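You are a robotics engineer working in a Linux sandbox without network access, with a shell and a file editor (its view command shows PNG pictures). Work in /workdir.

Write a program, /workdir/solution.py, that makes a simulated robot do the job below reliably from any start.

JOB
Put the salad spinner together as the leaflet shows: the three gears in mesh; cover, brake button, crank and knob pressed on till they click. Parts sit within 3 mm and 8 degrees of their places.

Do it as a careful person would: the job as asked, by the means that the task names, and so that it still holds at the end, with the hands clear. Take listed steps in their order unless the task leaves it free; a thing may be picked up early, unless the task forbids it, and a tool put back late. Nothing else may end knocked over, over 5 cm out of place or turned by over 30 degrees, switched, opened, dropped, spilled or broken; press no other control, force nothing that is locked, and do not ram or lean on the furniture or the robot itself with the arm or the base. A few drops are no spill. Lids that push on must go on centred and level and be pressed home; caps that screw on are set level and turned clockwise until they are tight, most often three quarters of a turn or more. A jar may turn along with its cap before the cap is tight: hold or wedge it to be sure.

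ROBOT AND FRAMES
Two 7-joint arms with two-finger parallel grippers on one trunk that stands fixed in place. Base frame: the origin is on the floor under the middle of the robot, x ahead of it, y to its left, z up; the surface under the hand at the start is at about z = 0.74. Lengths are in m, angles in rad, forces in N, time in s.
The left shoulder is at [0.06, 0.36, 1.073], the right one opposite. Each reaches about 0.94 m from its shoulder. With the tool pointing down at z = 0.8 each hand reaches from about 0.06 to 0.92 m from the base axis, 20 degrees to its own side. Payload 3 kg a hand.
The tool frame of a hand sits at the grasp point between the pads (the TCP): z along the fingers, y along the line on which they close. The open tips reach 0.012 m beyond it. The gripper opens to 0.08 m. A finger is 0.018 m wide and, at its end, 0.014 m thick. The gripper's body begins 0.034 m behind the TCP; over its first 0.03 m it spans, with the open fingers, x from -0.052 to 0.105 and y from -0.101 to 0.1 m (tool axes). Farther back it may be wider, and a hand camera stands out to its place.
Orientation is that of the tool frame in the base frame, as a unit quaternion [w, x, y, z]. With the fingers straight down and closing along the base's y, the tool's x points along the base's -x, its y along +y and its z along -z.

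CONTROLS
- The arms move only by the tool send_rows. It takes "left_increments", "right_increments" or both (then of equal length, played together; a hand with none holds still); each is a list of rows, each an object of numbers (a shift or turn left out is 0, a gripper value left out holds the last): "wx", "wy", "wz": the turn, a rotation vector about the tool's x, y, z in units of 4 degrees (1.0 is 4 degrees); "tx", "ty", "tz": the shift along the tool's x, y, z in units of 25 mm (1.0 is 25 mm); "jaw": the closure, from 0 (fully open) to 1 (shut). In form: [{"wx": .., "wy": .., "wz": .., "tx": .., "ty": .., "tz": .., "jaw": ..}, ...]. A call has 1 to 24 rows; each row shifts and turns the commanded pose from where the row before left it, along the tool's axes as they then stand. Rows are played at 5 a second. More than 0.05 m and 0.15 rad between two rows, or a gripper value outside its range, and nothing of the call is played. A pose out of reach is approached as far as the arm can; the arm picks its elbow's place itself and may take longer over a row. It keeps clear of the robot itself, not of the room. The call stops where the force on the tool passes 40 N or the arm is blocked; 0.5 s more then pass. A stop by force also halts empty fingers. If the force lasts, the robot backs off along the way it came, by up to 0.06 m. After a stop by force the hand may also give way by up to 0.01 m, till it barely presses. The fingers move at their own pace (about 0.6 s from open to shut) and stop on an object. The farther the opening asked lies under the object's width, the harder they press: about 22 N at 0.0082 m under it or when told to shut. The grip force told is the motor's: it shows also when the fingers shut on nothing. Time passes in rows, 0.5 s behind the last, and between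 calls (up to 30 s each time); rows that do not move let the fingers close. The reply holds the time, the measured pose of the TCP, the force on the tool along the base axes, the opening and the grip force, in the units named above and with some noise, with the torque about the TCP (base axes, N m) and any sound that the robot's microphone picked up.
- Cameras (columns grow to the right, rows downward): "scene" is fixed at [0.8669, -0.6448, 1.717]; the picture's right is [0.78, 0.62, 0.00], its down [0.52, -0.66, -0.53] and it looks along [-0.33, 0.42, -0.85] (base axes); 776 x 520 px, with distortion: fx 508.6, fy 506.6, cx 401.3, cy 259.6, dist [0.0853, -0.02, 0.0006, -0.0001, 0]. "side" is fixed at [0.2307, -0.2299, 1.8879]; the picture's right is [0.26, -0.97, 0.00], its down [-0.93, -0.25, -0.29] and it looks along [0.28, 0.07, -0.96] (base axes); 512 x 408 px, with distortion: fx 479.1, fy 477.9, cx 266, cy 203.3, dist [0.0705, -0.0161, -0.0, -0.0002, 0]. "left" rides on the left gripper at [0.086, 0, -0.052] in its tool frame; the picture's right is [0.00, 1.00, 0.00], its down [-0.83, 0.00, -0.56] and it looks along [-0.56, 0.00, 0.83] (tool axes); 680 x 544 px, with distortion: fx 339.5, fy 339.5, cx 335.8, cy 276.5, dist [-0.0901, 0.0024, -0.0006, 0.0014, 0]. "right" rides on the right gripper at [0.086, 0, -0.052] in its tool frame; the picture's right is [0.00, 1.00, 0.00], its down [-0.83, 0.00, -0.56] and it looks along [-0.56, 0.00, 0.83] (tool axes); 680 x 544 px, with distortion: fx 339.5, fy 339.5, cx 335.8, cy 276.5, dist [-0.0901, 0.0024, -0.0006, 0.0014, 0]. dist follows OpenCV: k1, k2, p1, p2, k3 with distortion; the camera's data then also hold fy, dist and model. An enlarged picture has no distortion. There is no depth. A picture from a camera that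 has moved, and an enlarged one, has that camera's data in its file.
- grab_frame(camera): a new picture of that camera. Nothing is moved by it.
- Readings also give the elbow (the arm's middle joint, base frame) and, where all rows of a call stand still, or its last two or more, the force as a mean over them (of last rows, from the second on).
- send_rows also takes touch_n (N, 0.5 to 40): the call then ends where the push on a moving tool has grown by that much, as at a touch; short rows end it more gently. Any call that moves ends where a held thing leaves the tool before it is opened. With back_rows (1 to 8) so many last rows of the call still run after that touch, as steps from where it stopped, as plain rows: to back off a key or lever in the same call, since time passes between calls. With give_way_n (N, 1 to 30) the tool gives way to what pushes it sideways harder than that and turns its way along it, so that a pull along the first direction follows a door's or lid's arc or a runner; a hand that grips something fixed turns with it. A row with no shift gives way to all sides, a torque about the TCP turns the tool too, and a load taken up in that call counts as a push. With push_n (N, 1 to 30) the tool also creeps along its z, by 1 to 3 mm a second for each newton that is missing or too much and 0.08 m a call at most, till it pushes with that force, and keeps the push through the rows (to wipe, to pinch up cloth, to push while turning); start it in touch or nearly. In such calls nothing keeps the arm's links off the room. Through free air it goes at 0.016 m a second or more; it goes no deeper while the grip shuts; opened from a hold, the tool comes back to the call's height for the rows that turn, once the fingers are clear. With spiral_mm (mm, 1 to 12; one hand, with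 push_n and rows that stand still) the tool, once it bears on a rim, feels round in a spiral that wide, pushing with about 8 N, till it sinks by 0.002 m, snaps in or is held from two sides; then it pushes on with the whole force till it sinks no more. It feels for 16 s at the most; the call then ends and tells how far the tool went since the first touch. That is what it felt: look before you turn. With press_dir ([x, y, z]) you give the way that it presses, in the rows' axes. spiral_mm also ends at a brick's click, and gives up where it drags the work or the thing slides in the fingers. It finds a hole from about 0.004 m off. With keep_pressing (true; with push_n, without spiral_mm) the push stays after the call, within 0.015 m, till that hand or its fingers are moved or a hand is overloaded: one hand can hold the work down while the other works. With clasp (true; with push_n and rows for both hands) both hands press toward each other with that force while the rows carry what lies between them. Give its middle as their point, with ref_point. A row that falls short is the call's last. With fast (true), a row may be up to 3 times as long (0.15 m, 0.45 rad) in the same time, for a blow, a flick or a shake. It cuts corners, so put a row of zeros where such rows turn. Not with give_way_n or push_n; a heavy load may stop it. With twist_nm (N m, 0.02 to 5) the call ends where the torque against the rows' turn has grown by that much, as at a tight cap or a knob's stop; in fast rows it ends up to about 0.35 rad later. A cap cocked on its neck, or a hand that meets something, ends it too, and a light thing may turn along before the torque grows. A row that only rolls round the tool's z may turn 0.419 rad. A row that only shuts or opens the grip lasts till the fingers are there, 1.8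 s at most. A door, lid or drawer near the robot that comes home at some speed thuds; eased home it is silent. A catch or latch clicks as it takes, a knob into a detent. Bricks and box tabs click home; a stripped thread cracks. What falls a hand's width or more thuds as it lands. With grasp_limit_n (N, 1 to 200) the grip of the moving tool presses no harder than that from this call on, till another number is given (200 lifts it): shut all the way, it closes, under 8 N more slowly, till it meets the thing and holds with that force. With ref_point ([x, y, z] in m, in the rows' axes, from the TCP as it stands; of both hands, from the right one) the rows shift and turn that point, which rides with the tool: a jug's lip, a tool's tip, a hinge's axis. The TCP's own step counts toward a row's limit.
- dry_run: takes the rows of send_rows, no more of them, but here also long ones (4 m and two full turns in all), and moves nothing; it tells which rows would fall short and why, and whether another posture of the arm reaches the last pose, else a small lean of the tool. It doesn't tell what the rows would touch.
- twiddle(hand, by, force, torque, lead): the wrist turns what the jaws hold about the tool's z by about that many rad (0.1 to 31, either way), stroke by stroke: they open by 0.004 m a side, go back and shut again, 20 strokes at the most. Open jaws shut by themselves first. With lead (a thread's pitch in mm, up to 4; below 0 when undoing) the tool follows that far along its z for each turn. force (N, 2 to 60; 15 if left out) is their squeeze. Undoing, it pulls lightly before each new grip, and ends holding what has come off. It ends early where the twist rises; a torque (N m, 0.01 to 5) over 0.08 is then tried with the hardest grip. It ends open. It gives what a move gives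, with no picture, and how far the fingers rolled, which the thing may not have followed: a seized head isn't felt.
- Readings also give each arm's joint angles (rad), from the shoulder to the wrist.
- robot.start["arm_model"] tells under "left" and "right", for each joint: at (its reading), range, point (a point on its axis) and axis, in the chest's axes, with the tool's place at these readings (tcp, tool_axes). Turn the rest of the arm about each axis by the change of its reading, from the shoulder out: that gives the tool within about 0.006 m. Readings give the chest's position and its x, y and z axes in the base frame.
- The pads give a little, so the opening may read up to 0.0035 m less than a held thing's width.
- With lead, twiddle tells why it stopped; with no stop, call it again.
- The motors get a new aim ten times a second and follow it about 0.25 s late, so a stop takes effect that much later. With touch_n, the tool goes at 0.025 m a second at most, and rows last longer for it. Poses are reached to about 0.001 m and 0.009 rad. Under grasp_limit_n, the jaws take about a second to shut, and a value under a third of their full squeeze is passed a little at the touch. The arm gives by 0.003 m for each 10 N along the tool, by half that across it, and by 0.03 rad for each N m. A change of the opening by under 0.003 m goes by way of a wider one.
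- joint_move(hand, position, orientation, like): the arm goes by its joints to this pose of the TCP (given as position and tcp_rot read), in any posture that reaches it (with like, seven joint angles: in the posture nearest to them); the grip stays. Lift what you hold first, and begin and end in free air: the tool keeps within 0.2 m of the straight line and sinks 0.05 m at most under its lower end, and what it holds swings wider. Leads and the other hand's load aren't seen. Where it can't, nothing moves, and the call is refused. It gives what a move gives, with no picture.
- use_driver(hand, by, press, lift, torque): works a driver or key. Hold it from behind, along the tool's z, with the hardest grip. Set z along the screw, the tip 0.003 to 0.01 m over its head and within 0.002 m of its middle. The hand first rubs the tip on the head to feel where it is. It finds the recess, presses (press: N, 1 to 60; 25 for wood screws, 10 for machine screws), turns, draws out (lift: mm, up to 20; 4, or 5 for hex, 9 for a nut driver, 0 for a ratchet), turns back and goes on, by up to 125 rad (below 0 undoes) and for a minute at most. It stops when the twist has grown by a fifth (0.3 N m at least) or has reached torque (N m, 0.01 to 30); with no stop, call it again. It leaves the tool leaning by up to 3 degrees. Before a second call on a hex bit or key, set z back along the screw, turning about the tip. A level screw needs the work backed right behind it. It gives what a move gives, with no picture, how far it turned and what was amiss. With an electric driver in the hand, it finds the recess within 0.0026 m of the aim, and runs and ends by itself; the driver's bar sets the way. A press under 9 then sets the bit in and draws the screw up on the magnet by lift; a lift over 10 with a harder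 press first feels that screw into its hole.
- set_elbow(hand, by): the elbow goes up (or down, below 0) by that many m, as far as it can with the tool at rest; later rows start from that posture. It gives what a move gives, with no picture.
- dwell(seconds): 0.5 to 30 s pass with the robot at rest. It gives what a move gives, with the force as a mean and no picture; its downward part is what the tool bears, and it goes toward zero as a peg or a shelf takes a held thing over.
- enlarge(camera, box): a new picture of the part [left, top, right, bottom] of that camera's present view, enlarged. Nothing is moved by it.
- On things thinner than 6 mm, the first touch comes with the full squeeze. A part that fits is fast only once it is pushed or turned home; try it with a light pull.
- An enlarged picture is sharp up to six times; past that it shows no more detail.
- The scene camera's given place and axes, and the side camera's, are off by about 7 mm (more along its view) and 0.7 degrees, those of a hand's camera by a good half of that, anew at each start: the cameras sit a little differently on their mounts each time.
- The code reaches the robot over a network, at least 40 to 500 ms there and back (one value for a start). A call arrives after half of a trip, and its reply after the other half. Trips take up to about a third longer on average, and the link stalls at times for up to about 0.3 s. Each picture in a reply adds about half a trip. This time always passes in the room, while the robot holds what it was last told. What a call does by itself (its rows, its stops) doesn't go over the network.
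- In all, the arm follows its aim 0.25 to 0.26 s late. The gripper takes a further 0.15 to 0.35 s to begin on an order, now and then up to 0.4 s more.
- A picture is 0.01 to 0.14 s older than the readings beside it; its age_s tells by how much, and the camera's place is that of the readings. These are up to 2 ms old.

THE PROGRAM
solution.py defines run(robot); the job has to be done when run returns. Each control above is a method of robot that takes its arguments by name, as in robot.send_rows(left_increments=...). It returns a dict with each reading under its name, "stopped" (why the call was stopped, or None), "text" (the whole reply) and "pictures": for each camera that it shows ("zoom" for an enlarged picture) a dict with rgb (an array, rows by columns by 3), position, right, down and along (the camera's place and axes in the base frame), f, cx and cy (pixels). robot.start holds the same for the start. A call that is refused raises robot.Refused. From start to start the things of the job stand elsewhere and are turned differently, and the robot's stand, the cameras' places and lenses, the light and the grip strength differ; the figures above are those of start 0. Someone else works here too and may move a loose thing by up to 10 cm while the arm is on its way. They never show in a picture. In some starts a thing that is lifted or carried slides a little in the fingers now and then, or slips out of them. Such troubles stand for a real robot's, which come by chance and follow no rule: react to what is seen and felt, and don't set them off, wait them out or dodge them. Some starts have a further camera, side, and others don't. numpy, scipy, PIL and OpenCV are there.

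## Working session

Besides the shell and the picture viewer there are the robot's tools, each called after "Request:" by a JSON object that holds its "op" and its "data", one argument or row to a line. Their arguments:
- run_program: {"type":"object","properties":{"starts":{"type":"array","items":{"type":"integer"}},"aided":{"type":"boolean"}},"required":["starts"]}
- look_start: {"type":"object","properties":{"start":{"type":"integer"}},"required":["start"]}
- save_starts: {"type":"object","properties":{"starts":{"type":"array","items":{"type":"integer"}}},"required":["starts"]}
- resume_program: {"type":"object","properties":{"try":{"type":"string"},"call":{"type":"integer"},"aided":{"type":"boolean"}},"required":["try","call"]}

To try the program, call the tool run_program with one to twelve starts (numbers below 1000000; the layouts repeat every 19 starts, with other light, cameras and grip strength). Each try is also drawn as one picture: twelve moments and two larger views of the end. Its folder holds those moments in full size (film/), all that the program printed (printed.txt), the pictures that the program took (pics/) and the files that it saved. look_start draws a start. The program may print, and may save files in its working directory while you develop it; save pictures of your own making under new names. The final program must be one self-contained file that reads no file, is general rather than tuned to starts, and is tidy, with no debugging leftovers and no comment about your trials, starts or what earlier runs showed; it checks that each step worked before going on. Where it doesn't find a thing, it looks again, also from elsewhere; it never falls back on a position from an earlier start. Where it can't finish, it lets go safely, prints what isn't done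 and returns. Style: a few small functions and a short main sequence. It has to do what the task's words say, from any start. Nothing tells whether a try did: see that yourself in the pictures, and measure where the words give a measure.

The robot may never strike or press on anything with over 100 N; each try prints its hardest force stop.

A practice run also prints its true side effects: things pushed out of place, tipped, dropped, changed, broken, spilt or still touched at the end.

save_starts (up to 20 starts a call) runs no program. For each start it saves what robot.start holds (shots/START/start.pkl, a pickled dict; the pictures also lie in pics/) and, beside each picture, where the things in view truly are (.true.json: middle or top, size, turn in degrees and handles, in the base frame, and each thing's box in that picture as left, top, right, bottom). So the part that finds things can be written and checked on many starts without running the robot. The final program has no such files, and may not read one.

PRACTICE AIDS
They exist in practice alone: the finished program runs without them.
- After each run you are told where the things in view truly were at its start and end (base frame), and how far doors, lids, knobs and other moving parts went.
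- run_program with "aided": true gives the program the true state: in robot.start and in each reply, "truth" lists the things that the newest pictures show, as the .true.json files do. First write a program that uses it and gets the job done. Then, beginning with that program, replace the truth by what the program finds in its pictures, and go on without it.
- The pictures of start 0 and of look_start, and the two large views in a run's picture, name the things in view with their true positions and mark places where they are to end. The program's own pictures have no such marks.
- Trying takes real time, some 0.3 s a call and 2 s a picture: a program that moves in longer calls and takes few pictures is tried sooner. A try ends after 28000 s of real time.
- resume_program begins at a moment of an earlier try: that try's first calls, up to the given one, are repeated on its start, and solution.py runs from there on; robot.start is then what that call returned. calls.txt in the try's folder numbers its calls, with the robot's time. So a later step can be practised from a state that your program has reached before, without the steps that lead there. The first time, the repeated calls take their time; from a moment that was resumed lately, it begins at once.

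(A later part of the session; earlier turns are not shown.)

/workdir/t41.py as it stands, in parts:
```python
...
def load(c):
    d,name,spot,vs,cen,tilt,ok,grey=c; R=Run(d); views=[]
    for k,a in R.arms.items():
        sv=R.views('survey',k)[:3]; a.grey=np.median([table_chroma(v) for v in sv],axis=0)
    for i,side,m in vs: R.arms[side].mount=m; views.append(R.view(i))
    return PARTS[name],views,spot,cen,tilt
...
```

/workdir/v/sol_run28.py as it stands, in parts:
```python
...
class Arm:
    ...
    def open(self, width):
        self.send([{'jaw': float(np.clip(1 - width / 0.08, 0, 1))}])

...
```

Request:
{"op": "run_program", "data": {
  "starts": [266,267,268,269,270,271,272,273,274,275,276,277],
  "aided": true
}}

```text
start 266: the program ran to its end; ended at 1502 s after 723 calls; force stops 0; side effects: none; picture: runs/029_start266/film.png
truly, at the start (base frame, m): spinner bowl middle [0.596, -0.099, 0.784], turned -89.0 degrees; spinner basket middle [0.656, 0.299, 0.786], turned -14.0 degrees; drive disc middle [0.667, 0.09, 0.775], turned -180.0 degrees; spinner lid middle [0.632, -0.307, 0.768], turned -176.0 degrees; small gear middle [0.418, 0.33, 0.744], turned -113.0 degrees; idler gear middle [0.452, 0.071, 0.754], turned -156.0 degrees; large gear middle [0.519, 0.118, 0.772], turned 176.0 degrees; gear cover middle [0.666, -0.553, 0.769], turned -113.0 degrees; brake button middle [0.541, -0.526, 0.763], turned 44.0 degrees; spinner crank middle [0.441, -0.102, 0.753], turned -64.0 degrees; spinner knob middle [0.557, -0.448, 0.766], turned 38.0 degrees; prep board middle [0.59, 0.179, 0.746], turned -91.0 degrees; spinner leaflet middle [0.873, -0.023, 0.873], turned -93.0 degrees; prep board middle [0.587, -0.37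, 0.746], turned -91.0 degrees
truly, at the end (base frame, m): spinner bowl middle [0.615, -0.122, 0.784], turned -92.0 degrees; spinner basket middle [0.615, -0.122, 0.782], turned -30.0 degrees; drive disc middle [0.616, -0.123, 0.829], turned -151.0 degrees; spinner lid middle [0.616, -0.123, 0.838], turned -63.0 degrees; small gear middle [0.615, -0.123, 0.847], turned 119.0 degrees; idler gear middle [0.64, -0.128, 0.847], turned 174.0 degrees; large gear middle [0.637, -0.163, 0.863], turned -152.0 degrees; gear cover middle [0.629, -0.148, 0.851], turned -62.0 degrees; brake button middle [0.591, -0.075, 0.843], turned 70.0 degrees; spinner crank middle [0.629, -0.147, 0.884], turned 118.0 degrees; spinner knob middle [0.62, -0.129, 0.892], turned 141.0 degrees
small gear: there is no way to take hold of it
crank: there is no way to take hold of it
The salad spinner is put together.

start 267: the program ran to its end; ended at 965 s after 396 calls; force stops 0; side effects: none; picture: runs/029_start267/film.png
truly, at the start (base frame, m): spinner bowl middle [0.589, 0.005, 0.784], turned -90.0 degrees; spinner basket middle [0.641, 0.426, 0.786], turned 77.0 degrees; drive disc middle [0.634, 0.191, 0.775], turned -90.0 degrees; spinner lid middle [0.626, -0.193, 0.768], turned -90.0 degrees; small gear middle [0.427, 0.372, 0.744], turned -28.0 degrees; idler gear middle [0.453, 0.454, 0.752], turned 22.0 degrees; large gear middle [0.437, 0.075, 0.76], turned 38.0 degrees; gear cover middle [0.714, -0.405, 0.769], turned -55.0 degrees; brake button middle [0.458, -0.309, 0.763], turned -102.0 degrees; spinner crank middle [0.404, -0.112, 0.753], turned -74.0 degrees; spinner knob middle [0.411, -0.237, 0.752], turned -99.0 degrees; prep board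 middle [0.584, 0.281, 0.746], turned -90.0 degrees; prep board middle [0.584, -0.271, 0.746], turned -90.0 degrees; spinner leaflet middle [0.889, 0.026, 0.873], turned -75.0 degrees
truly, at the end (base frame, m): spinner bowl middle [0.593, 0.002, 0.784], turned -94.0 degrees; spinner basket middle [0.593, 0.002, 0.782], turned 83.0 degrees; drive disc middle [0.593, 0.002, 0.829], turned -93.0 degrees; spinner lid middle [0.593, 0.002, 0.838], turned -94.0 degrees; small gear middle [0.593, 0.002, 0.847], turned -94.0 degrees; idler gear middle [0.61, -0.015, 0.847], turned 27.0 degrees; large gear middle [0.524, 0.079, 0.76], turned -74.0 degrees; gear cover middle [0.714, -0.405, 0.769], turned -55.0 degrees; brake button middle [0.458, -0.309, 0.763], turned -102.0 degrees; spinner crank middle [0.404, -0.112, 0.753], turned -74.0 degrees; spinner knob middle [0.411, -0.237, 0.752], turned -99.0 degrees; prep board middle [0.584, 0.281, 0.746], turned -90.0 degrees
large gear: the way was blocked
large gear: the way was blocked
large gear: the way was blocked
large gear: the way was blocked
large gear: the way was blocked
large gear: the way was blocked
large gear: the way was blocked
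large gear: the way was blocked
large gear: the way was blocked
large gear: the way was blocked
large gear: the way was blocked
large gear: the way was blocked
large gear: the way was blocked
Stopped because the large gear would not go into its place. Not fitted: large gear, cover, brake button, crank, knob.

start 268: the program ran to its end; ended at 1197 s after 575 calls; force stops 1, the hardest at 40 N; side effects: none; picture: runs/029_start268/film.png
truly, at the start (base frame, m): spinner bowl middle [0.486, -0.094, 0.784], turned -94.0 degrees; spinner basket middle [0.58, 0.351, 0.786], turned -46.0 degrees; drive disc middle [0.533, 0.132, 0.775], turned 28.0 degrees; spinner lid middle [0.526, -0.293, 0.768], turned -90.0 degrees; small gear middle [0.328, 0.104, 0.744], turned 49.0 degrees; idler gear middle [0.302, 0.26, 0.745], turned 75.0 degrees; large gear middle [0.388, 0.368, 0.767], turned 64.0 degrees; gear cover middle [0.631, -0.479, 0.768], turned 179.0 degrees; brake button middle [0.616, -0.172, 0.751], turned 111.0 degrees; spinner crank middle [0.295, -0.204, 0.753], turned -43.0 degrees; spinner knob middle [0.391, -0.313, 0.766], turned -125.0 degrees; prep board middle [0.48, 0.187, 0.746], turned -87.0 degrees; prep board middle [0.484, -0.371, 0.746], turned -90.0 degrees; spinner leaflet middle [0.783, -0.134, 0.873], turned -78.0 degrees
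truly, at the end (base frame, m): spinner bowl middle [0.496, -0.104, 0.784], turned -93.0 degrees; spinner basket middle [0.496, -0.104, 0.782], turned -31.0 degrees; drive disc middle [0.496, -0.104, 0.829], turned 31.0 degrees; spinner lid middle [0.496, -0.105, 0.838], turned -64.0 degrees; small gear middle [0.496, -0.105, 0.847], turned -59.0 degrees; idler gear middle [0.52, -0.111, 0.847], turned 84.0 degrees; large gear middle [0.515, -0.145, 0.863], turned 24.0 degrees; gear cover middle [0.508, -0.13, 0.851], turned -63.0 degrees; brake button middle [0.472, -0.056, 0.843], turned 103.0 degrees; spinner crank middle [0.508, -0.129, 0.884], turned 114.0 degrees; spinner knob middle [0.5, -0.111, 0.892], turned -133.0 degrees
disc: it is no longer where it was seen
The salad spinner is put together.

start 269: the program ran to its end; ended at 1115 s after 585 calls; force stops 0; side effects: none; picture: runs/029_start269/film.png
truly, at the start (base frame, m): spinner bowl middle [0.546, -0.044, 0.784], turned -89.0 degrees; spinner basket middle [0.584, 0.362, 0.786], turned -132.0 degrees; drive disc middle [0.584, 0.141, 0.775], turned -90.0 degrees; spinner lid middle [0.575, -0.237, 0.768], turned -90.0 degrees; small gear middle [0.412, 0.449, 0.744], turned -47.0 degrees; idler gear middle [0.385, 0.397, 0.745], turned 89.0 degrees; large gear middle [0.451, 0.133, 0.772], turned -144.0 degrees; gear cover middle [0.645, -0.428, 0.771], turned 104.0 degrees; brake button middle [0.696, -0.287, 0.751], turned -25.0 degrees; spinner crank middle [0.363, -0.033, 0.753], turned 19.0 degrees; spinner knob middle [0.518, -0.522, 0.754], turned -57.0 degrees; prep board middle [0.533, -0.316, 0.746], turned -90.0 degrees; prep board middle [0.534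, 0.231, 0.746], turned -90.0 degrees; spinner leaflet middle [0.828, -0.062, 0.873], turned -89.0 degrees
truly, at the end (base frame, m): spinner bowl middle [0.572, -0.069, 0.784], turned -89.0 degrees; spinner basket middle [0.572, -0.07, 0.782], turned -120.0 degrees; drive disc middle [0.572, -0.069, 0.829], turned -120.0 degrees; spinner lid middle [0.572, -0.069, 0.838], turned -119.0 degrees; small gear middle [0.572, -0.069, 0.847], turned 58.0 degrees; idler gear middle [0.581, -0.092, 0.847], turned 34.0 degrees; large gear middle [0.55, -0.108, 0.863], turned -122.0 degrees; gear cover middle [0.558, -0.093, 0.851], turned -119.0 degrees; brake button middle [0.598, -0.022, 0.843], turned -28.0 degrees; spinner crank middle [0.56, -0.093, 0.884], turned 58.0 degrees; spinner knob middle [0.57, -0.076, 0.892], turned -59.0 degrees
small gear: there is no way to take hold of it
The salad spinner is put together.

start 270: the program ran to its end; ended at 996 s after 582 calls; force stops 1, the hardest at 40 N; side effects: none; picture: runs/029_start270/film.png
truly, at the start (base frame, m): spinner bowl middle [0.639, -0.095, 0.784], turned -90.0 degrees; spinner basket middle [0.694, 0.371, 0.783], turned -165.0 degrees; drive disc middle [0.684, 0.091, 0.775], turned -90.0 degrees; spinner lid middle [0.676, -0.293, 0.768], turned -90.0 degrees; small gear middle [0.449, 0.096, 0.744], turned 48.0 degrees; idler gear middle [0.475, 0.035, 0.745], turned -171.0 degrees; large gear middle [0.514, 0.386, 0.76], turned -34.0 degrees; gear cover middle [0.703, -0.575, 0.767], turned -115.0 degrees; brake button middle [0.486, -0.488, 0.751], turned 95.0 degrees; spinner crank middle [0.467, -0.243, 0.753], turned 8.0 degrees; spinner knob middle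 [0.557, -0.337, 0.766], turned 55.0 degrees; prep board middle [0.634, 0.181, 0.746], turned -90.0 degrees; prep board middle [0.634, -0.371, 0.746], turned -90.0 degrees
truly, at the end (base frame, m): spinner bowl middle [0.678, -0.096, 0.784], turned -90.0 degrees; spinner basket middle [0.679, -0.097, 0.782], turned -179.0 degrees; drive disc middle [0.679, -0.097, 0.829], turned 0.0 degrees; spinner lid middle [0.679, -0.096, 0.838], turned -90.0 degrees; small gear middle [0.679, -0.097, 0.847], turned 93.0 degrees; idler gear middle [0.697, -0.112, 0.847], turned 115.0 degrees; large gear middle [0.679, -0.142, 0.863], turned -173.0 degrees; gear cover middle [0.679, -0.124, 0.851], turned -90.0 degrees; brake button middle [0.678, -0.042, 0.843], turned -172.0 degrees; spinner crank middle [0.676, -0.124, 0.884], turned 98.0 degrees; spinner knob middle [0.673, -0.104, 0.892], turned 60.0 degrees
large gear: there is no way to take hold of it
The salad spinner is put together.

start 271: the program ran to its end; ended at 1332 s after 634 calls; force stops 0; side effects: none; picture: runs/029_start271/film.png
truly, at the start (base frame, m): spinner bowl middle [0.618, -0.102, 0.784], turned 6.0 degrees; spinner basket middle [0.7, 0.288, 0.786], turned 66.0 degrees; drive disc middle [0.634, 0.091, 0.775], turned -90.0 degrees; spinner lid middle [0.615, -0.311, 0.768], turned -91.0 degrees; small gear middle [0.425, 0.224, 0.744], turned -15.0 degrees; idler gear middle [0.488, 0.069, 0.757], turned 66.0 degrees; large gear middle [0.396, 0.035, 0.76], turned 135.0 degrees; gear cover middle [0.478, -0.572, 0.768], turned 117.0 degrees; brake button middle [0.741, -0.441, 0.751], turned 7.0 degrees; spinner crank middle [0.399, -0.401, 0.753],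 turned 97.0 degrees; spinner knob middle [0.491, -0.26, 0.766], turned 120.0 degrees; prep board middle [0.584, 0.181, 0.746], turned -90.0 degrees; prep board middle [0.573, -0.388, 0.746], turned -91.0 degrees; spinner leaflet middle [0.848, -0.179, 0.873], turned -96.0 degrees
truly, at the end (base frame, m): spinner bowl middle [0.606, -0.116, 0.784], turned 7.0 degrees; spinner basket middle [0.607, -0.116, 0.782], turned 63.0 degrees; drive disc middle [0.607, -0.116, 0.829], turned -58.0 degrees; spinner lid middle [0.608, -0.115, 0.838], turned -53.0 degrees; small gear middle [0.607, -0.116, 0.847], turned -55.0 degrees; idler gear middle [0.632, -0.117, 0.847], turned 67.0 degrees; large gear middle [0.635, -0.151, 0.863], turned 126.0 degrees; gear cover middle [0.624, -0.138, 0.851], turned -53.0 degrees; brake button middle [0.575, -0.072, 0.843], turned 42.0 degrees; spinner crank middle [0.624, -0.137, 0.884], turned 126.0 degrees; spinner knob middle [0.612, -0.121, 0.892], turned 157.0 degrees
knob: there is no way to take hold of it
The salad spinner is put together.

start 272: the program ran to its end; ended at 802 s after 391 calls; force stops 0; side effects: spinner pinion on the floor; picture: runs/029_start272/film.png
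truly, at the start (base frame, m): spinner bowl middle [0.631, -0.043, 0.784], turned -90.0 degrees; spinner basket middle [0.682, 0.319, 0.786], turned -90.0 degrees; drive disc middle [0.684, 0.141, 0.775], turned -90.0 degrees; spinner lid middle [0.679, -0.245, 0.768], turned -91.0 degrees; small gear middle [0.757, 0.466, 0.744], turned 58.0 degrees; idler gear middle [0.493, -0.024, 0.745], turned -154.0 degrees; large gear middle [0.504, 0.255, 0.772], turned -28.0 degrees; gear cover middle [0.639, -0.482, 0.771], turned -120.0 degrees; brake button middle [0.738, -0.377, 0.763], turned -39.0 degrees; spinner crank middle [0.448, -0.258, 0.753], turned 107.0 degrees; spinner knob middle [0.556, -0.169, 0.766], turned -89.0 degrees; prep board middle [0.634, 0.231, 0.746], turned -90.0 degrees; prep board middle [0.635, -0.322, 0.746], turned -91.0 degrees
truly, at the end (base frame, m): spinner bowl middle [0.648, -0.055, 0.784], turned -92.0 degrees; spinner basket middle [0.648, -0.055, 0.782], turned -90.0 degrees; drive disc middle [0.648, -0.055, 0.829], turned -32.0 degrees; spinner lid middle [0.649, -0.055, 0.838], turned -122.0 degrees; small gear middle [0.082, -0.52, 0.013], turned -64.0 degrees; idler gear middle [0.493, -0.024, 0.745], turned -154.0 degrees; large gear middle [0.504, 0.255, 0.772], turned -28.0 degrees; gear cover middle [0.639, -0.482, 0.771], turned -120.0 degrees; brake button middle [0.738, -0.377, 0.763], turned -39.0 degrees; spinner crank middle [0.448, -0.258, 0.753], turned 107.0 degrees; spinner knob middle [0.556, -0.169, 0.766], turned -89.0 degrees
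small gear: there is no way to take hold of it
small gear: it slipped out of the fingers
Stopped because the small gear is nowhere to be seen. Not fitted: small gear, idler gear, large gear, cover, brake button, crank, knob.

start 273: the program ran to its end; ended at 1256 s after 633 calls; force stops 0; side effects: none; picture: runs/029_start273/film.png
truly, at the start (base frame, m): spinner bowl middle [0.595, -0.037, 0.784], turned -84.0 degrees; spinner basket middle [0.622, 0.355, 0.786], turned 158.0 degrees; drive disc middle [0.638, 0.155, 0.775], turned -90.0 degrees; spinner lid middle [0.618, -0.243, 0.768], turned -90.0 degrees; small gear middle [0.398, 0.277, 0.744], turned -169.0 degrees; idler gear middle [0.413, 0.173, 0.745], turned 43.0 degrees; large gear middle [0.447, -0.052, 0.76], turned 23.0 degrees; gear cover middle [0.548, -0.516, 0.766], turned -177.0 degrees; brake button middle [0.395, -0.234, 0.751], turned 142.0 degrees; spinner crank middle [0.453, -0.355, 0.765], turned -60.0 degrees; spinner knob middle [0.594, -0.412, 0.766], turned -28.0 degrees; prep board middle [0.576, -0.321, 0.746], turned -90.0 degrees; prep board middle [0.588, 0.245, 0.746], turned -90.0 degrees
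truly, at the end (base frame, m): spinner bowl middle [0.586, -0.042, 0.784], turned -81.0 degrees; spinner basket middle [0.586, -0.042, 0.782], turned 179.0 degrees; drive disc middle [0.586, -0.042, 0.829], turned -56.0 degrees; spinner lid middle [0.585, -0.042, 0.838], turned -58.0 degrees; small gear middle [0.586, -0.042, 0.847], turned 124.0 degrees; idler gear middle [0.609, -0.045, 0.847], turned 56.0 degrees; large gear middle [0.609, -0.08, 0.862], turned 37.0 degrees; gear cover middle [0.6, -0.066, 0.851], turned -58.0 degrees; brake button middle [0.557, 0.004, 0.843], turned 146.0 degrees; spinner crank middle [0.599, -0.067, 0.884], turned 127.0 degrees; spinner knob middle [0.5, 0.012, 0.754], turned -34.0 degrees
Stopped because the knob is nowhere to be seen. Not fitted: knob.

start 274: the program ran to its end; ended at 1890 s after 909 calls; force stops 0; side effects: none; picture: runs/029_start274/film.png
truly, at the start (base frame, m): spinner bowl middle [0.68, -0.045, 0.784], turned -90.0 degrees; spinner basket middle [0.777, 0.325, 0.786], turned 88.0 degrees; drive disc middle [0.747, 0.14, 0.775], turned -170.0 degrees; spinner lid middle [0.726, -0.243, 0.768], turned -90.0 degrees; small gear middle [0.561, 0.265, 0.756], turned 70.0 degrees; idler gear middle [0.547, -0.098, 0.745], turned 97.0 degrees; large gear middle [0.568, 0.41, 0.769], turned 168.0 degrees; gear cover middle [0.812, -0.475, 0.768], turned 102.0 degrees; brake button middle [0.501, -0.271, 0.751], turned -88.0 degrees; spinner crank middle [0.54, -0.263, 0.753], turned -82.0 degrees; spinner knob middle [0.66, -0.395, 0.766], turned 127.0 degrees; prep board middle [0.684, -0.321, 0.746], turned -90.0 degrees; prep board middle [0.684, 0.231, 0.746],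 turned -90.0 degrees
truly, at the end (base frame, m): spinner bowl middle [0.688, -0.067, 0.784], turned -91.0 degrees; spinner basket middle [0.689, -0.066, 0.782], turned 85.0 degrees; drive disc middle [0.688, -0.066, 0.829], turned -155.0 degrees; spinner lid middle [0.687, -0.066, 0.838], turned -61.0 degrees; small gear middle [0.688, -0.066, 0.847], turned 114.0 degrees; idler gear middle [0.712, -0.071, 0.847], turned 2.0 degrees; large gear middle [0.709, -0.105, 0.863], turned -156.0 degrees; gear cover middle [0.701, -0.091, 0.851], turned -61.0 degrees; brake button middle [0.661, -0.019, 0.843], turned 16.0 degrees; spinner crank middle [0.702, -0.089, 0.884], turned 116.0 degrees; spinner knob middle [0.693, -0.071, 0.892], turned 123.0 degrees
idler gear: there is no way to take hold of it
idler gear: it slipped out of the fingers
cover: it slipped out of the fingers
brake button: there is no way to take hold of it
The salad spinner is put together.

start 275: the program ran to its end; ended at 1113 s after 568 calls; force stops 0; side effects: none; picture: runs/029_start275/film.png
truly, at the start (base frame, m): spinner bowl middle [0.72, -0.15, 0.784], turned 2.0 degrees; spinner basket middle [0.828, 0.236, 0.784], turned -151.0 degrees; drive disc middle [0.763, 0.049, 0.775], turned 90.0 degrees; spinner lid middle [0.726, -0.343, 0.768], turned -90.0 degrees; small gear middle [0.671, 0.267, 0.756], turned 176.0 degrees; idler gear middle [0.511, 0.136, 0.745], turned -60.0 degrees; large gear middle [0.527, 0.004, 0.766], turned -89.0 degrees; gear cover middle [0.768, -0.615, 0.767], turned -78.0 degrees; brake button middle [0.633, -0.623, 0.751], turned -26.0 degrees; spinner crank middle [0.515, -0.336, 0.753], turned 161.0 degrees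; spinner knob middle [0.506, -0.253, 0.754], turned 125.0 degrees; prep board middle [0.684, 0.131, 0.746], turned -90.0 degrees; prep board middle [0.684, -0.421, 0.746], turned -90.0 degrees
truly, at the end (base frame, m): spinner bowl middle [0.742, -0.136, 0.784], turned 2.0 degrees; spinner basket middle [0.743, -0.136, 0.782], turned -179.0 degrees; drive disc middle [0.743, -0.135, 0.829], turned 118.0 degrees; spinner lid middle [0.743, -0.135, 0.838], turned -58.0 degrees; small gear middle [0.743, -0.136, 0.847], turned 118.0 degrees; idler gear middle [0.767, -0.138, 0.847], turned -51.0 degrees; large gear middle [0.767, -0.173, 0.863], turned -62.0 degrees; gear cover middle [0.757, -0.158, 0.851], turned -58.0 degrees; brake button middle [0.714, -0.089, 0.843], turned 1.0 degrees; spinner crank middle [0.758, -0.157, 0.884], turned 118.0 degrees; spinner knob middle [0.749, -0.139, 0.892], turned 128.0 degrees
idler gear: there is no way to take hold of it
The salad spinner is put together.

start 276: the program ran to its end; ended at 1153 s after 594 calls; force stops 0; side effects: none; picture: runs/029_start276/film.png
truly, at the start (base frame, m): spinner bowl middle [0.641, 0.002, 0.784], turned -93.0 degrees; spinner basket middle [0.722, 0.464, 0.784], turned -90.0 degrees; drive disc middle [0.623, 0.189, 0.775], turned 88.0 degrees; spinner lid middle [0.679, -0.254, 0.768], turned -89.0 degrees; small gear middle [0.497, 0.123, 0.752], turned -70.0 degrees; idler gear middle [0.447, 0.242, 0.745], turned 144.0 degrees; large gear middle [0.478, 0.378, 0.766], turned -170.0 degrees; gear cover middle [0.678, -0.473, 0.766], turned -10.0 degrees; brake button middle [0.459, -0.046, 0.751], turned 92.0 degrees; spinner crank middle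 [0.514, -0.471, 0.753], turned 86.0 degrees; spinner knob middle [0.468, -0.37, 0.752], turned -89.0 degrees; prep board middle [0.634, 0.281, 0.746], turned -90.0 degrees; prep board middle [0.634, -0.271, 0.746], turned -90.0 degrees
truly, at the end (base frame, m): spinner bowl middle [0.649, 0.007, 0.784], turned -92.0 degrees; spinner basket middle [0.649, 0.007, 0.782], turned -90.0 degrees; drive disc middle [0.649, 0.007, 0.829], turned 90.0 degrees; spinner lid middle [0.649, 0.006, 0.838], turned -89.0 degrees; small gear middle [0.648, 0.007, 0.847], turned -89.0 degrees; idler gear middle [0.668, -0.009, 0.847], turned 152.0 degrees; large gear middle [0.65, -0.039, 0.863], turned -178.0 degrees; gear cover middle [0.65, -0.022, 0.851], turned -88.0 degrees; brake button middle [0.647, 0.06, 0.843], turned 94.0 degrees; spinner crank middle [0.649, -0.021, 0.884], turned 92.0 degrees; spinner knob middle [0.648, -0.001, 0.892], turned -69.0 degrees
crank: there is no way to take hold of it
The salad spinner is put together.

start 277: the program ran to its end; ended at 1490 s after 817 calls; force stops 0; side effects: none; picture: runs/029_start277/film.png
truly, at the start (base frame, m): spinner bowl middle [0.689, -0.045, 0.784], turned -90.0 degrees; spinner basket middle [0.809, 0.36, 0.786], turned 42.0 degrees; drive disc middle [0.728, 0.141, 0.775], turned 11.0 degrees; spinner lid middle [0.726, -0.243, 0.768], turned -90.0 degrees; small gear middle [0.583, 0.279, 0.756], turned 54.0 degrees; idler gear middle [0.547, 0.139, 0.751], turned -108.0 degrees; large gear middle [0.596, 0.434, 0.76], turned -28.0 degrees; gear cover middle [0.702, -0.431, 0.771], turned -81.0 degrees; brake button middle [0.472, -0.192, 0.75], turned 80.0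 degrees; spinner crank middle [0.534, -0.271, 0.76], turned 166.0 degrees; spinner knob middle [0.53, -0.47, 0.754], turned -118.0 degrees; prep board middle [0.684, -0.321, 0.746], turned -90.0 degrees; prep board middle [0.695, 0.236, 0.746], turned -93.0 degrees
truly, at the end (base frame, m): spinner bowl middle [0.714, -0.075, 0.784], turned -89.0 degrees; spinner basket middle [0.714, -0.075, 0.782], turned 33.0 degrees; drive disc middle [0.714, -0.076, 0.829], turned 34.0 degrees; spinner lid middle [0.713, -0.076, 0.838], turned -60.0 degrees; small gear middle [0.714, -0.076, 0.847], turned 118.0 degrees; idler gear middle [0.738, -0.08, 0.847], turned -145.0 degrees; large gear middle [0.736, -0.115, 0.863], turned -154.0 degrees; gear cover middle [0.727, -0.1, 0.851], turned -60.0 degrees; brake button middle [0.687, -0.029, 0.843], turned 148.0 degrees; spinner crank middle [0.728, -0.099, 0.884], turned 116.0 degrees; spinner knob middle [0.72, -0.081, 0.892], turned 113.0 degrees
large gear: there is no way to take hold of it
brake button: there is no way to take hold of it
knob: there is no way to take hold of it
The salad spinner is put together.
```

```bash
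cd /workdir; grep -h "ROOM\|room failed" runs/029_*/trace.txt | cut -c1-230 | head -70; grep HARDSTOP runs/029_*/trace.txt | cut -c1-330 | awk -F: '!s[$1]++'
```

```text
  323 #156  MAKE ROOM disc bowl (array([596., -99., 784.]), 0, -89.0)
  354 #169  ROOM MADE right [-10.3   2.8   0. ] total [-10.3   2.8   0. ] forces [[0.6, -0.2, 0.1], [-0.1, 0.5, -0.1], [-0.9, 0.1, 0.7]]
  362 #175  ROOM bowl (array([585., -98., 784.]), 0, -89.0) believed [584.5 -97.3 785.2]
  598 #294  MAKE ROOM small gear bowl (array([586., -97., 784.]), 0, -90.0)
  633 #310  ROOM MADE left [ 23.7 -23.7   0. ] total [ 13.4 -21.    0. ] forces [[0.1, 0.5, -0.3], [0.1, 1.1, -0.9], [0.3, 0.3, -0.5]]
  650 #318  ROOM bowl (array([ 610., -122.,  784.]), 0, -90.0) believed [ 610.5 -123.8  785.2]
 1066 #539  MAKE ROOM crank bowl (array([ 611., -121.,  784.]), 0, -92.0)
 1125 #555  ROOM MADE left [ 1.2 -0.3  0. ] total [ 14.6 -21.3   0. ] forces [[-0.1, 0.4, 0.2], [0.2, 0.3, 0.5], [1.0, -0.8, 0.6]]
 1141 #563  ROOM bowl (array([ 615., -122.,  784.]), 0, -92.0) believed [ 616.  -123.9  785.7]
  648 #239  MAKE ROOM lid bowl (array([589.,   4., 784.]), 0, -90.0)
  657 #245  ROOM MADE left [0. 0. 0.] total [0. 0. 0.] forces [None, [-0.5, 0.4, 0.1], None]
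  666 #251  ROOM bowl (array([589.,   4., 784.]), 0, -90.0) believed [588.4   4.8 783.1]
  313 #144  MAKE ROOM disc bowl (array([486., -94., 784.]), 0, -94.0)
  354 #160  ROOM MADE left [10.6 -6.1  0. ] total [10.6 -6.1  0. ] forces [[-0.3, -0.1, -0.2], [-1.4, 0.6, -0.1], [0.5, -0.3, 1.1]]
  371 #168  ROOM bowl (array([ 497., -102.,  784.]), 0, -94.0) believed [ 497.3 -101.7  785.2]
  271 #121  MAKE ROOM basket bowl (array([546., -44., 784.]), 0, -89.0)
  303 #135  ROOM MADE left [ 26.5 -26.5   0. ] total [ 26.5 -26.5   0. ] forces [[-0.3, -0.6, -0.3], [-0.5, 0.2, 0.4], [-0.5, -0.2, -0.1]]
  318 #142  ROOM bowl (array([572., -69., 784.]), 0, -89.0) believed [572.1 -69.2 783.8]
  584 #284  MAKE ROOM small gear bowl (array([572., -69., 784.]), 0, -89.0)
  592 #290  ROOM MADE right [0. 0. 0.] total [ 26.5 -26.5   0. ] forces [None, [-0.5, -0.9, 0.3], None]
  601 #296  ROOM bowl (array([572., -69., 784.]), 0, -89.0) believed [571.9 -69.3 784. ]
  230 #114  MAKE ROOM basket bowl (array([639., -95., 784.]), 0, -90.0)
  248 #127  ROOM MADE right [-9.6 -2.6  0. ] total [-9.6 -2.6  0. ] forces [[0.3, 0.4, 0.2], [-0.3, 0.0, -0.2], [-0.2, -0.1, -0.2]]
  255 #133  ROOM bowl (array([629., -99., 784.]), 0, -89.0) believed [628.7 -98.4 784.4]
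  390 #215  MAKE ROOM lid bowl (array([629., -99., 784.]), 0, -89.0)
  427 #231  ROOM MADE left [12.1 -7.   0. ] total [ 2.5 -9.5  0. ] forces [[0.2, 0.2, 0.3], [-0.4, -0.4, -0.8], [0.2, 0.5, 1.1]]
  442 #239  ROOM bowl (array([ 641., -106.,  784.]), 0, -90.0) believed [ 641.5 -106.   784. ]
  674 #373  MAKE ROOM large gear bowl (array([ 642., -106.,  784.]), 0, -90.0)
  696 #385  ROOM MADE right [37.   9.9  0. ] total [39.5  0.4  0. ] forces [[-0.1, 0.7, 0.0], [-2.8, -0.6, 0.4], [-0.8, -0.2, 0.5]]
  703 #391  ROOM bowl (array([678., -96., 784.]), 0, -90.0) believed [679.4 -95.8 784.4]
  480 #164  MAKE ROOM basket bowl (array([ 618., -102.,  784.]), 0, 6.0)
  499 #176  ROOM MADE right [-17.7 -17.7   0. ] total [-17.7 -17.7   0. ] forces [[0.3, -0.1, -0.2], [0.2, 0.9, -0.2], [0.5, 0.3, 0.5]]
  506 #182  ROOM bowl (array([ 600., -120.,  784.]), 0, 6.0) believed [ 599.7 -119.7  784.3]
 1176 #551  MAKE ROOM knob bowl (array([ 600., -119.,  784.]), 0, 7.0)
 1199 #563  ROOM MADE right [6.  3.5 0. ] total [-11.6 -14.2   0. ] forces [[-0.2, -0.2, -0.8], [-0.1, -0.1, 0.2], [-0.3, -0.3, 0.4]]
 1206 #569  ROOM bowl (array([ 606., -116.,  784.]), 0, 7.0) believed [ 606.8 -115.7  784.2]
  284 #152  MAKE ROOM disc bowl (array([631., -43., 784.]), 0, -90.0)
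  310 #165  ROOM MADE right [-20.5 -11.8   0. ] total [-20.5 -11.8   0. ] forces [[-0.2, 0.5, 0.7], [1.0, 0.0, -0.1], [0.7, 0.2, 0.1]]
  316 #171  ROOM bowl (array([611., -55., 784.]), 0, -90.0) believed [610.  -55.1 784.5]
  524 #281  MAKE ROOM small gear bowl (array([611., -55., 784.]), 0, -90.0)
  546 #293  ROOM MADE right [39.3  0.   0. ] total [ 18.9 -11.8   0. ] forces [[0.1, -0.4, 0.8], [-3.7, -0.3, 0.7], [0.3, 0.0, -0.5]]
  553 #299  ROOM bowl (array([648., -55., 784.]), 0, -92.0) believed [647.5 -55.2 784.6]
  386 #210  MAKE ROOM lid bowl (array([595., -37., 784.]), 0, -84.0)
  414 #223  ROOM MADE right [-10.4  -2.8   0. ] total [-10.4  -2.8   0. ] forces [[0.0, 0.0, 0.3], [0.0, 0.1, 0.5], [0.8, -0.3, 0.7]]
  421 #229  ROOM bowl (array([585., -41., 784.]), 0, -83.0) believed [584.6 -41.9 783.2]
  397 #146  MAKE ROOM basket bowl (array([680., -45., 784.]), 0, -90.0)
  428 #162  ROOM MADE left [ 7.7 -7.7  0. ] total [ 7.7 -7.7  0. ] forces [[0.5, -0.6, 0.4], [-0.5, -0.3, -1.0], [-0.2, 0.0, 0.1]]
  443 #169  ROOM bowl (array([687., -53., 784.]), 0, -90.0) believed [687.3 -52.7 784. ]
  504 #202  MAKE ROOM disc bowl (array([687., -53., 784.]), 0, -90.0)
  544 #218  ROOM MADE left [ -0.  -15.6   0. ] total [  7.7 -23.3   0. ] forces [[-0.5, 0.6, -0.6], [0.1, 0.2, -0.8], [-0.3, 0.4, -0.3]]
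  560 #225  ROOM bowl (array([687., -68., 784.]), 0, -90.0) believed [686.9 -68.  783. ]
  624 #261  MAKE ROOM lid bowl (array([687., -68., 784.]), 0, -90.0)
  640 #268  ROOM MADE right [0. 0. 0.] total [  7.7 -23.3   0. ] forces [None, [-0.4, -0.4, -0.3], None]
  648 #274  ROOM bowl (array([687., -68., 784.]), 0, -90.0) believed [687.1 -68.3 781.5]
  861 #380  MAKE ROOM idler gear bowl (array([688., -67., 784.]), 0, -91.0)
  870 #386  ROOM MADE right [0. 0. 0.] total [  7.7 -23.3   0. ] forces [None, [0.6, 0.4, 0.0], None]
  878 #392  ROOM bowl (array([688., -67., 784.]), 0, -91.0) believed [686.5 -67.8 781.7]
 1524 #709  MAKE ROOM brake button bowl (array([688., -67., 784.]), 0, -91.0)
 1533 #715  ROOM MADE right [0. 0. 0.] total [  7.7 -23.3   0. ] forces [None, [-0.7, -0.1, -0.4], None]
 1541 #721  ROOM bowl (array([688., -67., 784.]), 0, -91.0) believed [685.9 -67.1 781.5]
  714 #324  MAKE ROOM idler gear bowl (array([ 721., -150.,  784.]), 0, 2.0)
  734 #336  ROOM MADE right [21.1 12.2  0. ] total [21.1 12.2  0. ] forces [[0.8, -0.7, -0.1], [-0.3, -0.2, -0.2], [-0.6, -0.1, 0.0]]
  742 #342  ROOM bowl (array([ 742., -136.,  784.]), 0, 2.0) believed [ 742.5 -134.7  784.6]
  251 #116  MAKE ROOM basket bowl (array([641.,   2., 784.]), 0, -93.0)
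  271 #128  ROOM MADE left [3.3 0.  0. ] total [3.3 0.  0. ] forces [[-0.7, 0.3, 0.7], [-0.6, 0.6, 0.7], [-0.2, 0.0, 0.6]]
  279 #134  ROOM bowl (array([643.,   2., 784.]), 0, -93.0) believed [643.3   2.  784.5]
  330 #165  MAKE ROOM disc bowl (array([643.,   2., 784.]), 0, -93.0)
  356 #178  ROOM MADE right [-4.2  7.4  0. ] total [-1.   7.4  0. ] forces [[0.5, 0.5, -1.0], [-0.5, 0.0, 0.8], [-0.1, 1.2, 0.2]]
  370 #185  ROOM bowl (array([640.,  10., 784.]), 0, -93.0) believed [639.9  10.6 785.1]
  888 #462  MAKE ROOM crank bowl (array([640.,  10., 784.]), 0, -93.0)
runs/029_start268/trace.txt: 1082 #519     HARDSTOP pick crank stopped in row 4 (right hand): the force on the tool passed its limit at 40 N (the readings are from after the stop); the commanded pose is now the measured one {'right_increments': 4, 'touch_n': 2}
runs/029_start270/trace.txt:  620 #347     HARDSTOP pick large gear stopped in row 1 (left hand): the force on the tool passed its limit at 40 N (the readings are from after the stop); the commanded pose is now the measured one {'left_increments': 1}
```

```bash
cd /workdir && sed -n '/===== large/,$p' runs/029_start267/trace.txt | cut -c1-220 | head -40
```

```text
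  932 #375  ===== large gear
  942 #382  !! find large gear the way was blocked
  943 #383  !! inspect large gear the way was blocked
  945 #384  !! inspect large gear the way was blocked
  947 #385  !! inspect large gear the way was blocked
  949 #386  !! inspect large gear the way was blocked
  951 #387  !! inspect large gear the way was blocked
  952 #388  !! inspect large gear the way was blocked
  954 #389  !! inspect large gear the way was blocked
  955 #390  !! inspect large gear the way was blocked
  957 #391  !! inspect large gear the way was blocked
  958 #392  !! inspect large gear the way was blocked
  960 #393  !! inspect large gear the way was blocked
  962 #394  !! inspect large gear the way was blocked
  965 #396  VERDICT bas 0.0/0 dis 0.3/0 lid 0.7/0 sma 0.0/0 idl 0.9/0 lar 173.1/0 cov 406.8/9 bra 398.5/0 cra 216.5/0 kno 107.2/90 hex 4 sq -1 sounds ['', '']
  965 #396  END real 1449
```

```bash
cd /workdir && cat > t64.py <<'E'
import pickle,sys,numpy as np
np.set_printoptions(precision=0,suppress=True,linewidth=200)
def show(d,a,b):
    L=pickle.load(open(f'runs/{d}/log.pkl','rb'))
    for i in range(a,b+1):
        n,k,r,st=L[i]; sd='left' if 'left_increments' in k or 'left' in (k.get('hand'),k.get('camera')) else 'right'
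        if sd+'_position' in r: print(i,n,st,sd,{x:(len(v) if isinstance(v,list) else v) for x,v in k.items() if 'incre' in x or x in('touch_n','push_n')},np.array(r[sd+'_position'])*1000,'q',np.array(r[sd+'_tcp_rot'])*100,'j',np.degrees(r[sd+'_joint angles']),'F',r[sd+'_wrist_force'],'op',r[sd+'_opening'],(r.get('stopped') or '')[:130])
        else: print(i,n,st,sd,r['text'][:110].replace('\n',' '))
    return L
if __name__=='__main__': show(sys.argv[1],int(sys.argv[2]),int(sys.argv[3]))
E
python3 t64.py 029_start267 368 386; sed -n '/===== idler/,/===== large/p' runs/029_start267/trace.txt | cut -c1-200 | tail -8
```

```text
368 send_rows draw_out large gear left {'left_increments': 6, 'touch_n': 5} [431.  75. 784.] q [ 29. -34.  89.  11.] j [124.  67. -61. 138.  53.  28.  66.] F [1.3, -0.1, -0.6] op 0.0116 
369 send_rows tuck left {'left_increments': 24} [498. 100. 833.] q [ 28.  40.  86. -13.] j [ 12.  26.   7. 148. -32. -30.   1.] F [-0.3, 1.4, -0.2] op 0.0115 
370 send_rows tuck left {'left_increments': 5} [512. 105. 833.] q [ 25.  55.  78. -18.] j [ -16.   36.   25.  127. -102.  -19.   38.] F [1.1, 0.1, -0.4] op 0.0116 
371 send_rows tuck left {'left_increments': 3} [514. 106. 833.] q [ 25.  55.  78. -18.] j [ -15.   36.   24.  127. -102.  -19.   39.] F [-0.3, -0.2, -0.6] op 0.0115 
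372 send_rows tuck left {'left_increments': 5, 'touch_n': 5} [516. 106. 815.] q [ 25.  55.  78. -18.] j [-21.  41.  30. 128. -98. -14.  31.] F [0.7, -0.1, 0.7] op 0.0115 
373 send_rows tuck left {'left_increments': 19, 'touch_n': 3} [523.  80. 778.] q [ 25.  55.  78. -18.] j [ -29.   55.   41.  122. -107.   -2.   32.] F [-0.7, 0.5, -0.6] op 0.0115 stopped in row 18 (left hand): the force on the tool changed by as much as was asked; the commanded pose now lies on the row's lin
374 send_rows tuck left {'left_increments': 1} [523.  80. 778.] q [ 25.  55.  78. -18.] j [ -29.   54.   41.  122. -107.   -3.   32.] F [0.3, 0.4, -0.2] op 0.0801 
375 send_rows tuck left {'left_increments': 11} [513. 108. 819.] q [ 25.  55.  78. -18.] j [-21.  40.  30. 128. -99. -15.  31.] F [-0.2, 0.0, 1.4] op 0.0801 
376 send_rows survey left {'left_increments': 21} [489. 140. 913.] q [14. 39. 91. -6.] j [  52.   21.  -37.  121. -138.  -33.  118.] F [-0.1, 0.2, 0.8] op 0.0801 
377 enlarge survey left 0.77 times; it has an f, cx and cy of its own
378 send_rows survey left {'left_increments': 12} [492. 144. 914.] q [15. 38. 91. -6.] j [  52.   21.  -38.  120. -138.  -33.  119.] F [0.1, 0.1, 0.3] op 0.0801 
379 enlarge survey left 0.77 times; it has an f, cx and cy of its own
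380 send_rows survey left {'left_increments': 14} [492. 148. 916.] q [15. 38. 91. -6.] j [  52.   21.  -38.  121. -139.  -33.  119.] F [0.5, 0.4, -0.6] op 0.0801 
381 enlarge survey left 0.77 times; it has an f, cx and cy of its own
382 send_rows survey left {'left_increments': 18} [491. 188. 922.] q [14. 35. 92. -5.] j [  50.   18.  -41.  124. -140.  -33.  118.] F [0.5, -0.3, -0.1] op 0.0801 
383 send_rows inspect large gear left {'left_increments': 17} [491. 209. 926.] q [14. 34. 93. -5.] j [  50.   17.  -43.  125. -142.  -33.  119.] F [-0.6, 0.5, 0.7] op 0.0801 
384 send_rows inspect large gear left {'left_increments': 17} [490. 236. 930.] q [14. 32. 93. -4.] j [  49.   16.  -45.  126. -143.  -33.  118.] F [-0.6, -0.1, -0.4] op 0.0801 
385 send_rows inspect large gear left {'left_increments': 16} [489. 258. 933.] q [14. 31. 94. -4.] j [  49.   14.  -47.  127. -144.  -33.  119.] F [0.7, -0.4, 0.3] op 0.0801 
386 send_rows inspect large gear left {'left_increments': 15} [489. 270. 934.] q [14. 30. 94. -4.] j [  48.   14.  -48.  128. -145.  -33.  118.] F [0.0, -0.4, -1.1] op 0.0801 
  877 #353    fit idler gear 2 moved [-0.   0.5 -0.4] yaw 0.5 tilt 0.7 q 0.51 | err [-0.4  0.1 -0.1] true tilt 0 yaw 30
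  877 #353  in place idler gear True [0.3 0.3 0.3] rel yaw 120.8
  877 #354  TUCK large gear left side 132 d 95
  892 #359    fit large gear 1 moved [-0.3 -0.3  0.7] yaw 0.1 tilt 0.6 q 0.64 | err [-0.  -0.4  0.3] true tilt 0 yaw 38
  908 #367  picked large gear opening 11.6 off [0.8 0.  0.5]
  910 #368    DRAW OUT [-5.9  2.5 11.3]
  927 #373     stopped in tuck : stopped in row 18 (left hand): the force on the tool changed by as much as was asked; the commanded pose now l
  932 #375  ===== large gear
```

```bash
cd /workdir && python3 t64.py 029_start266 163 169 | cut -c1-300;  python3 t64.py 029_start266 551 555 | cut -c1-300; grep -h "stopped in make_room" runs/029_*/trace.txt | cut -c1-160 | head -30
```

```text
163 enlarge inspect disc right 1.79 times; it has an f, cx and cy of its own
164 dry_run make_room right every row is in reach
165 send_rows make_room right {'right_increments': 1} [ 651. -145.  969.] q [ -2.  94. -34.  -6.] j [ -23.   30.   47.  103.  -17.   60. -110.] F [-0.5, 0.1, -0.9] op 0.0799 
166 send_rows make_room right {'right_increments': 24} [ 692. -124.  854.] q [ 0. 13. 99.  0.] j [13. 38.  9. 98. -8. 45. 40.] F [0.6, -0.7, -0.6] op 0.0799 
167 send_rows make_room right {'right_increments': 5, 'touch_n': 5} [ 693. -125.  832.] q [ 0. 13. 99.  0.] j [13. 40.  8. 98. -8. 43. 40.] F [0.6, -0.2, 0.1] op 0.0799 
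168 send_rows make_room right {'right_increments': 21, 'touch_n': 8} [ 668. -119.  833.] q [ 0. 13. 99.  0.] j [ 14.  37.   9. 103.  -8.  41.  41.] F [-0.1, 0.5, -0.1] op 0.0799 stopped in row 12 (right hand): the force on the tool changed by as much as was asked; the commanded pose now lies on the 
169 send_rows make_room right {'right_increments': 5} [ 683. -123.  832.] q [ 0. 13. 99.  0.] j [ 13.  39.   8. 100.  -8.  42.  40.] F [-0.9, 0.1, 0.7] op 0.0799 
551 send_rows make_room left {'left_increments': 5} [515. -96. 857.] q [-0. 13. 99. -0.] j [ 30.  34.  16. 105. -13.  43.  38.] F [-0.2, -0.4, 0.2] op 0.0799 
552 send_rows make_room left {'left_increments': 3} [514. -95. 857.] q [ 0. 13. 99.  0.] j [ 30.  33.  16. 106. -13.  42.  38.] F [0.1, 0.0, 1.1] op 0.0799 
553 send_rows make_room left {'left_increments': 5, 'touch_n': 5} [515. -95. 832.] q [ 0. 13. 99.  0.] j [ 31.  36.  15. 105. -14.  40.  39.] F [-0.1, 0.4, 0.2] op 0.0799 
554 send_rows make_room left {'left_increments': 14, 'touch_n': 8} [530. -99. 833.] q [ 0. 13. 99.  0.] j [ 30.  38.  15. 102. -14.  42.  38.] F [0.2, 0.3, 0.5] op 0.0799 stopped in row 9 (left hand): the force on the tool changed by as much as was asked; the commanded pose now lies on the row's lin
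555 send_rows make_room left {'left_increments': 5} [516. -96. 833.] q [ 0. 13. 99.  0.] j [ 31.  36.  15. 105. -14.  40.  39.] F [1.0, -0.8, 0.6] op 0.0799 
  352 #168     stopped in make_room : stopped in row 12 (right hand): the force on the tool changed by as much as was asked; the commanded pose now 
  632 #309     stopped in make_room : stopped in row 20 (left hand): the force on the tool changed by as much as was asked; the commanded pose now l
 1123 #554     stopped in make_room : stopped in row 9 (left hand): the force on the tool changed by as much as was asked; the commanded pose now li
  352 #159     stopped in make_room : stopped in row 12 (left hand): the force on the tool changed by as much as was asked; the commanded pose now l
  301 #134     stopped in make_room : stopped in row 21 (left hand): the force on the tool changed by as much as was asked; the commanded pose now l
  247 #126     stopped in make_room : stopped in row 12 (right hand): the force on the tool changed by as much as was asked; the commanded pose now 
  426 #230     stopped in make_room : stopped in row 12 (left hand): the force on the tool changed by as much as was asked; the commanded pose now l
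  497 #175     stopped in make_room : stopped in row 17 (right hand): the force on the tool changed by as much as was asked; the commanded pose now 
 1197 #562     stopped in make_room : stopped in row 11 (right hand): the force on the tool changed by as much as was asked; the commanded pose now 
  308 #164     stopped in make_room : stopped in row 16 (right hand): the force on the tool changed by as much as was asked; the commanded pose now 
  412 #222     stopped in make_room : stopped in row 12 (right hand): the force on the tool changed by as much as was asked; the commanded pose now 
  426 #161     stopped in make_room : stopped in row 12 (left hand): the force on the tool changed by as much as was asked; the commanded pose now l
  543 #217     stopped in make_room : stopped in row 14 (left hand): the force on the tool changed by as much as was asked; the commanded pose now l
  732 #335     stopped in make_room : stopped in row 16 (right hand): the force on the tool changed by as much as was asked; the commanded pose now 
  270 #127     stopped in make_room : stopped in row 9 (left hand): the force on the tool changed by as much as was asked; the commanded pose now li
  354 #177     stopped in make_room : stopped in row 12 (right hand): the force on the tool changed by as much as was asked; the commanded pose now 
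  925 #476     stopped in make_room : stopped in row 11 (left hand): the force on the tool changed by as much as was asked; the commanded pose now l
  371 #178     stopped in make_room : stopped in row 10 (left hand): the force on the tool changed by as much as was asked; the commanded pose now l
  989 #542     stopped in make_room : stopped in row 15 (right hand): the force on the tool changed by as much as was asked; the commanded pose now 
 1384 #758     stopped in make_room : stopped in row 14 (left hand): the force on the tool changed by as much as was asked; the commanded pose now l
```

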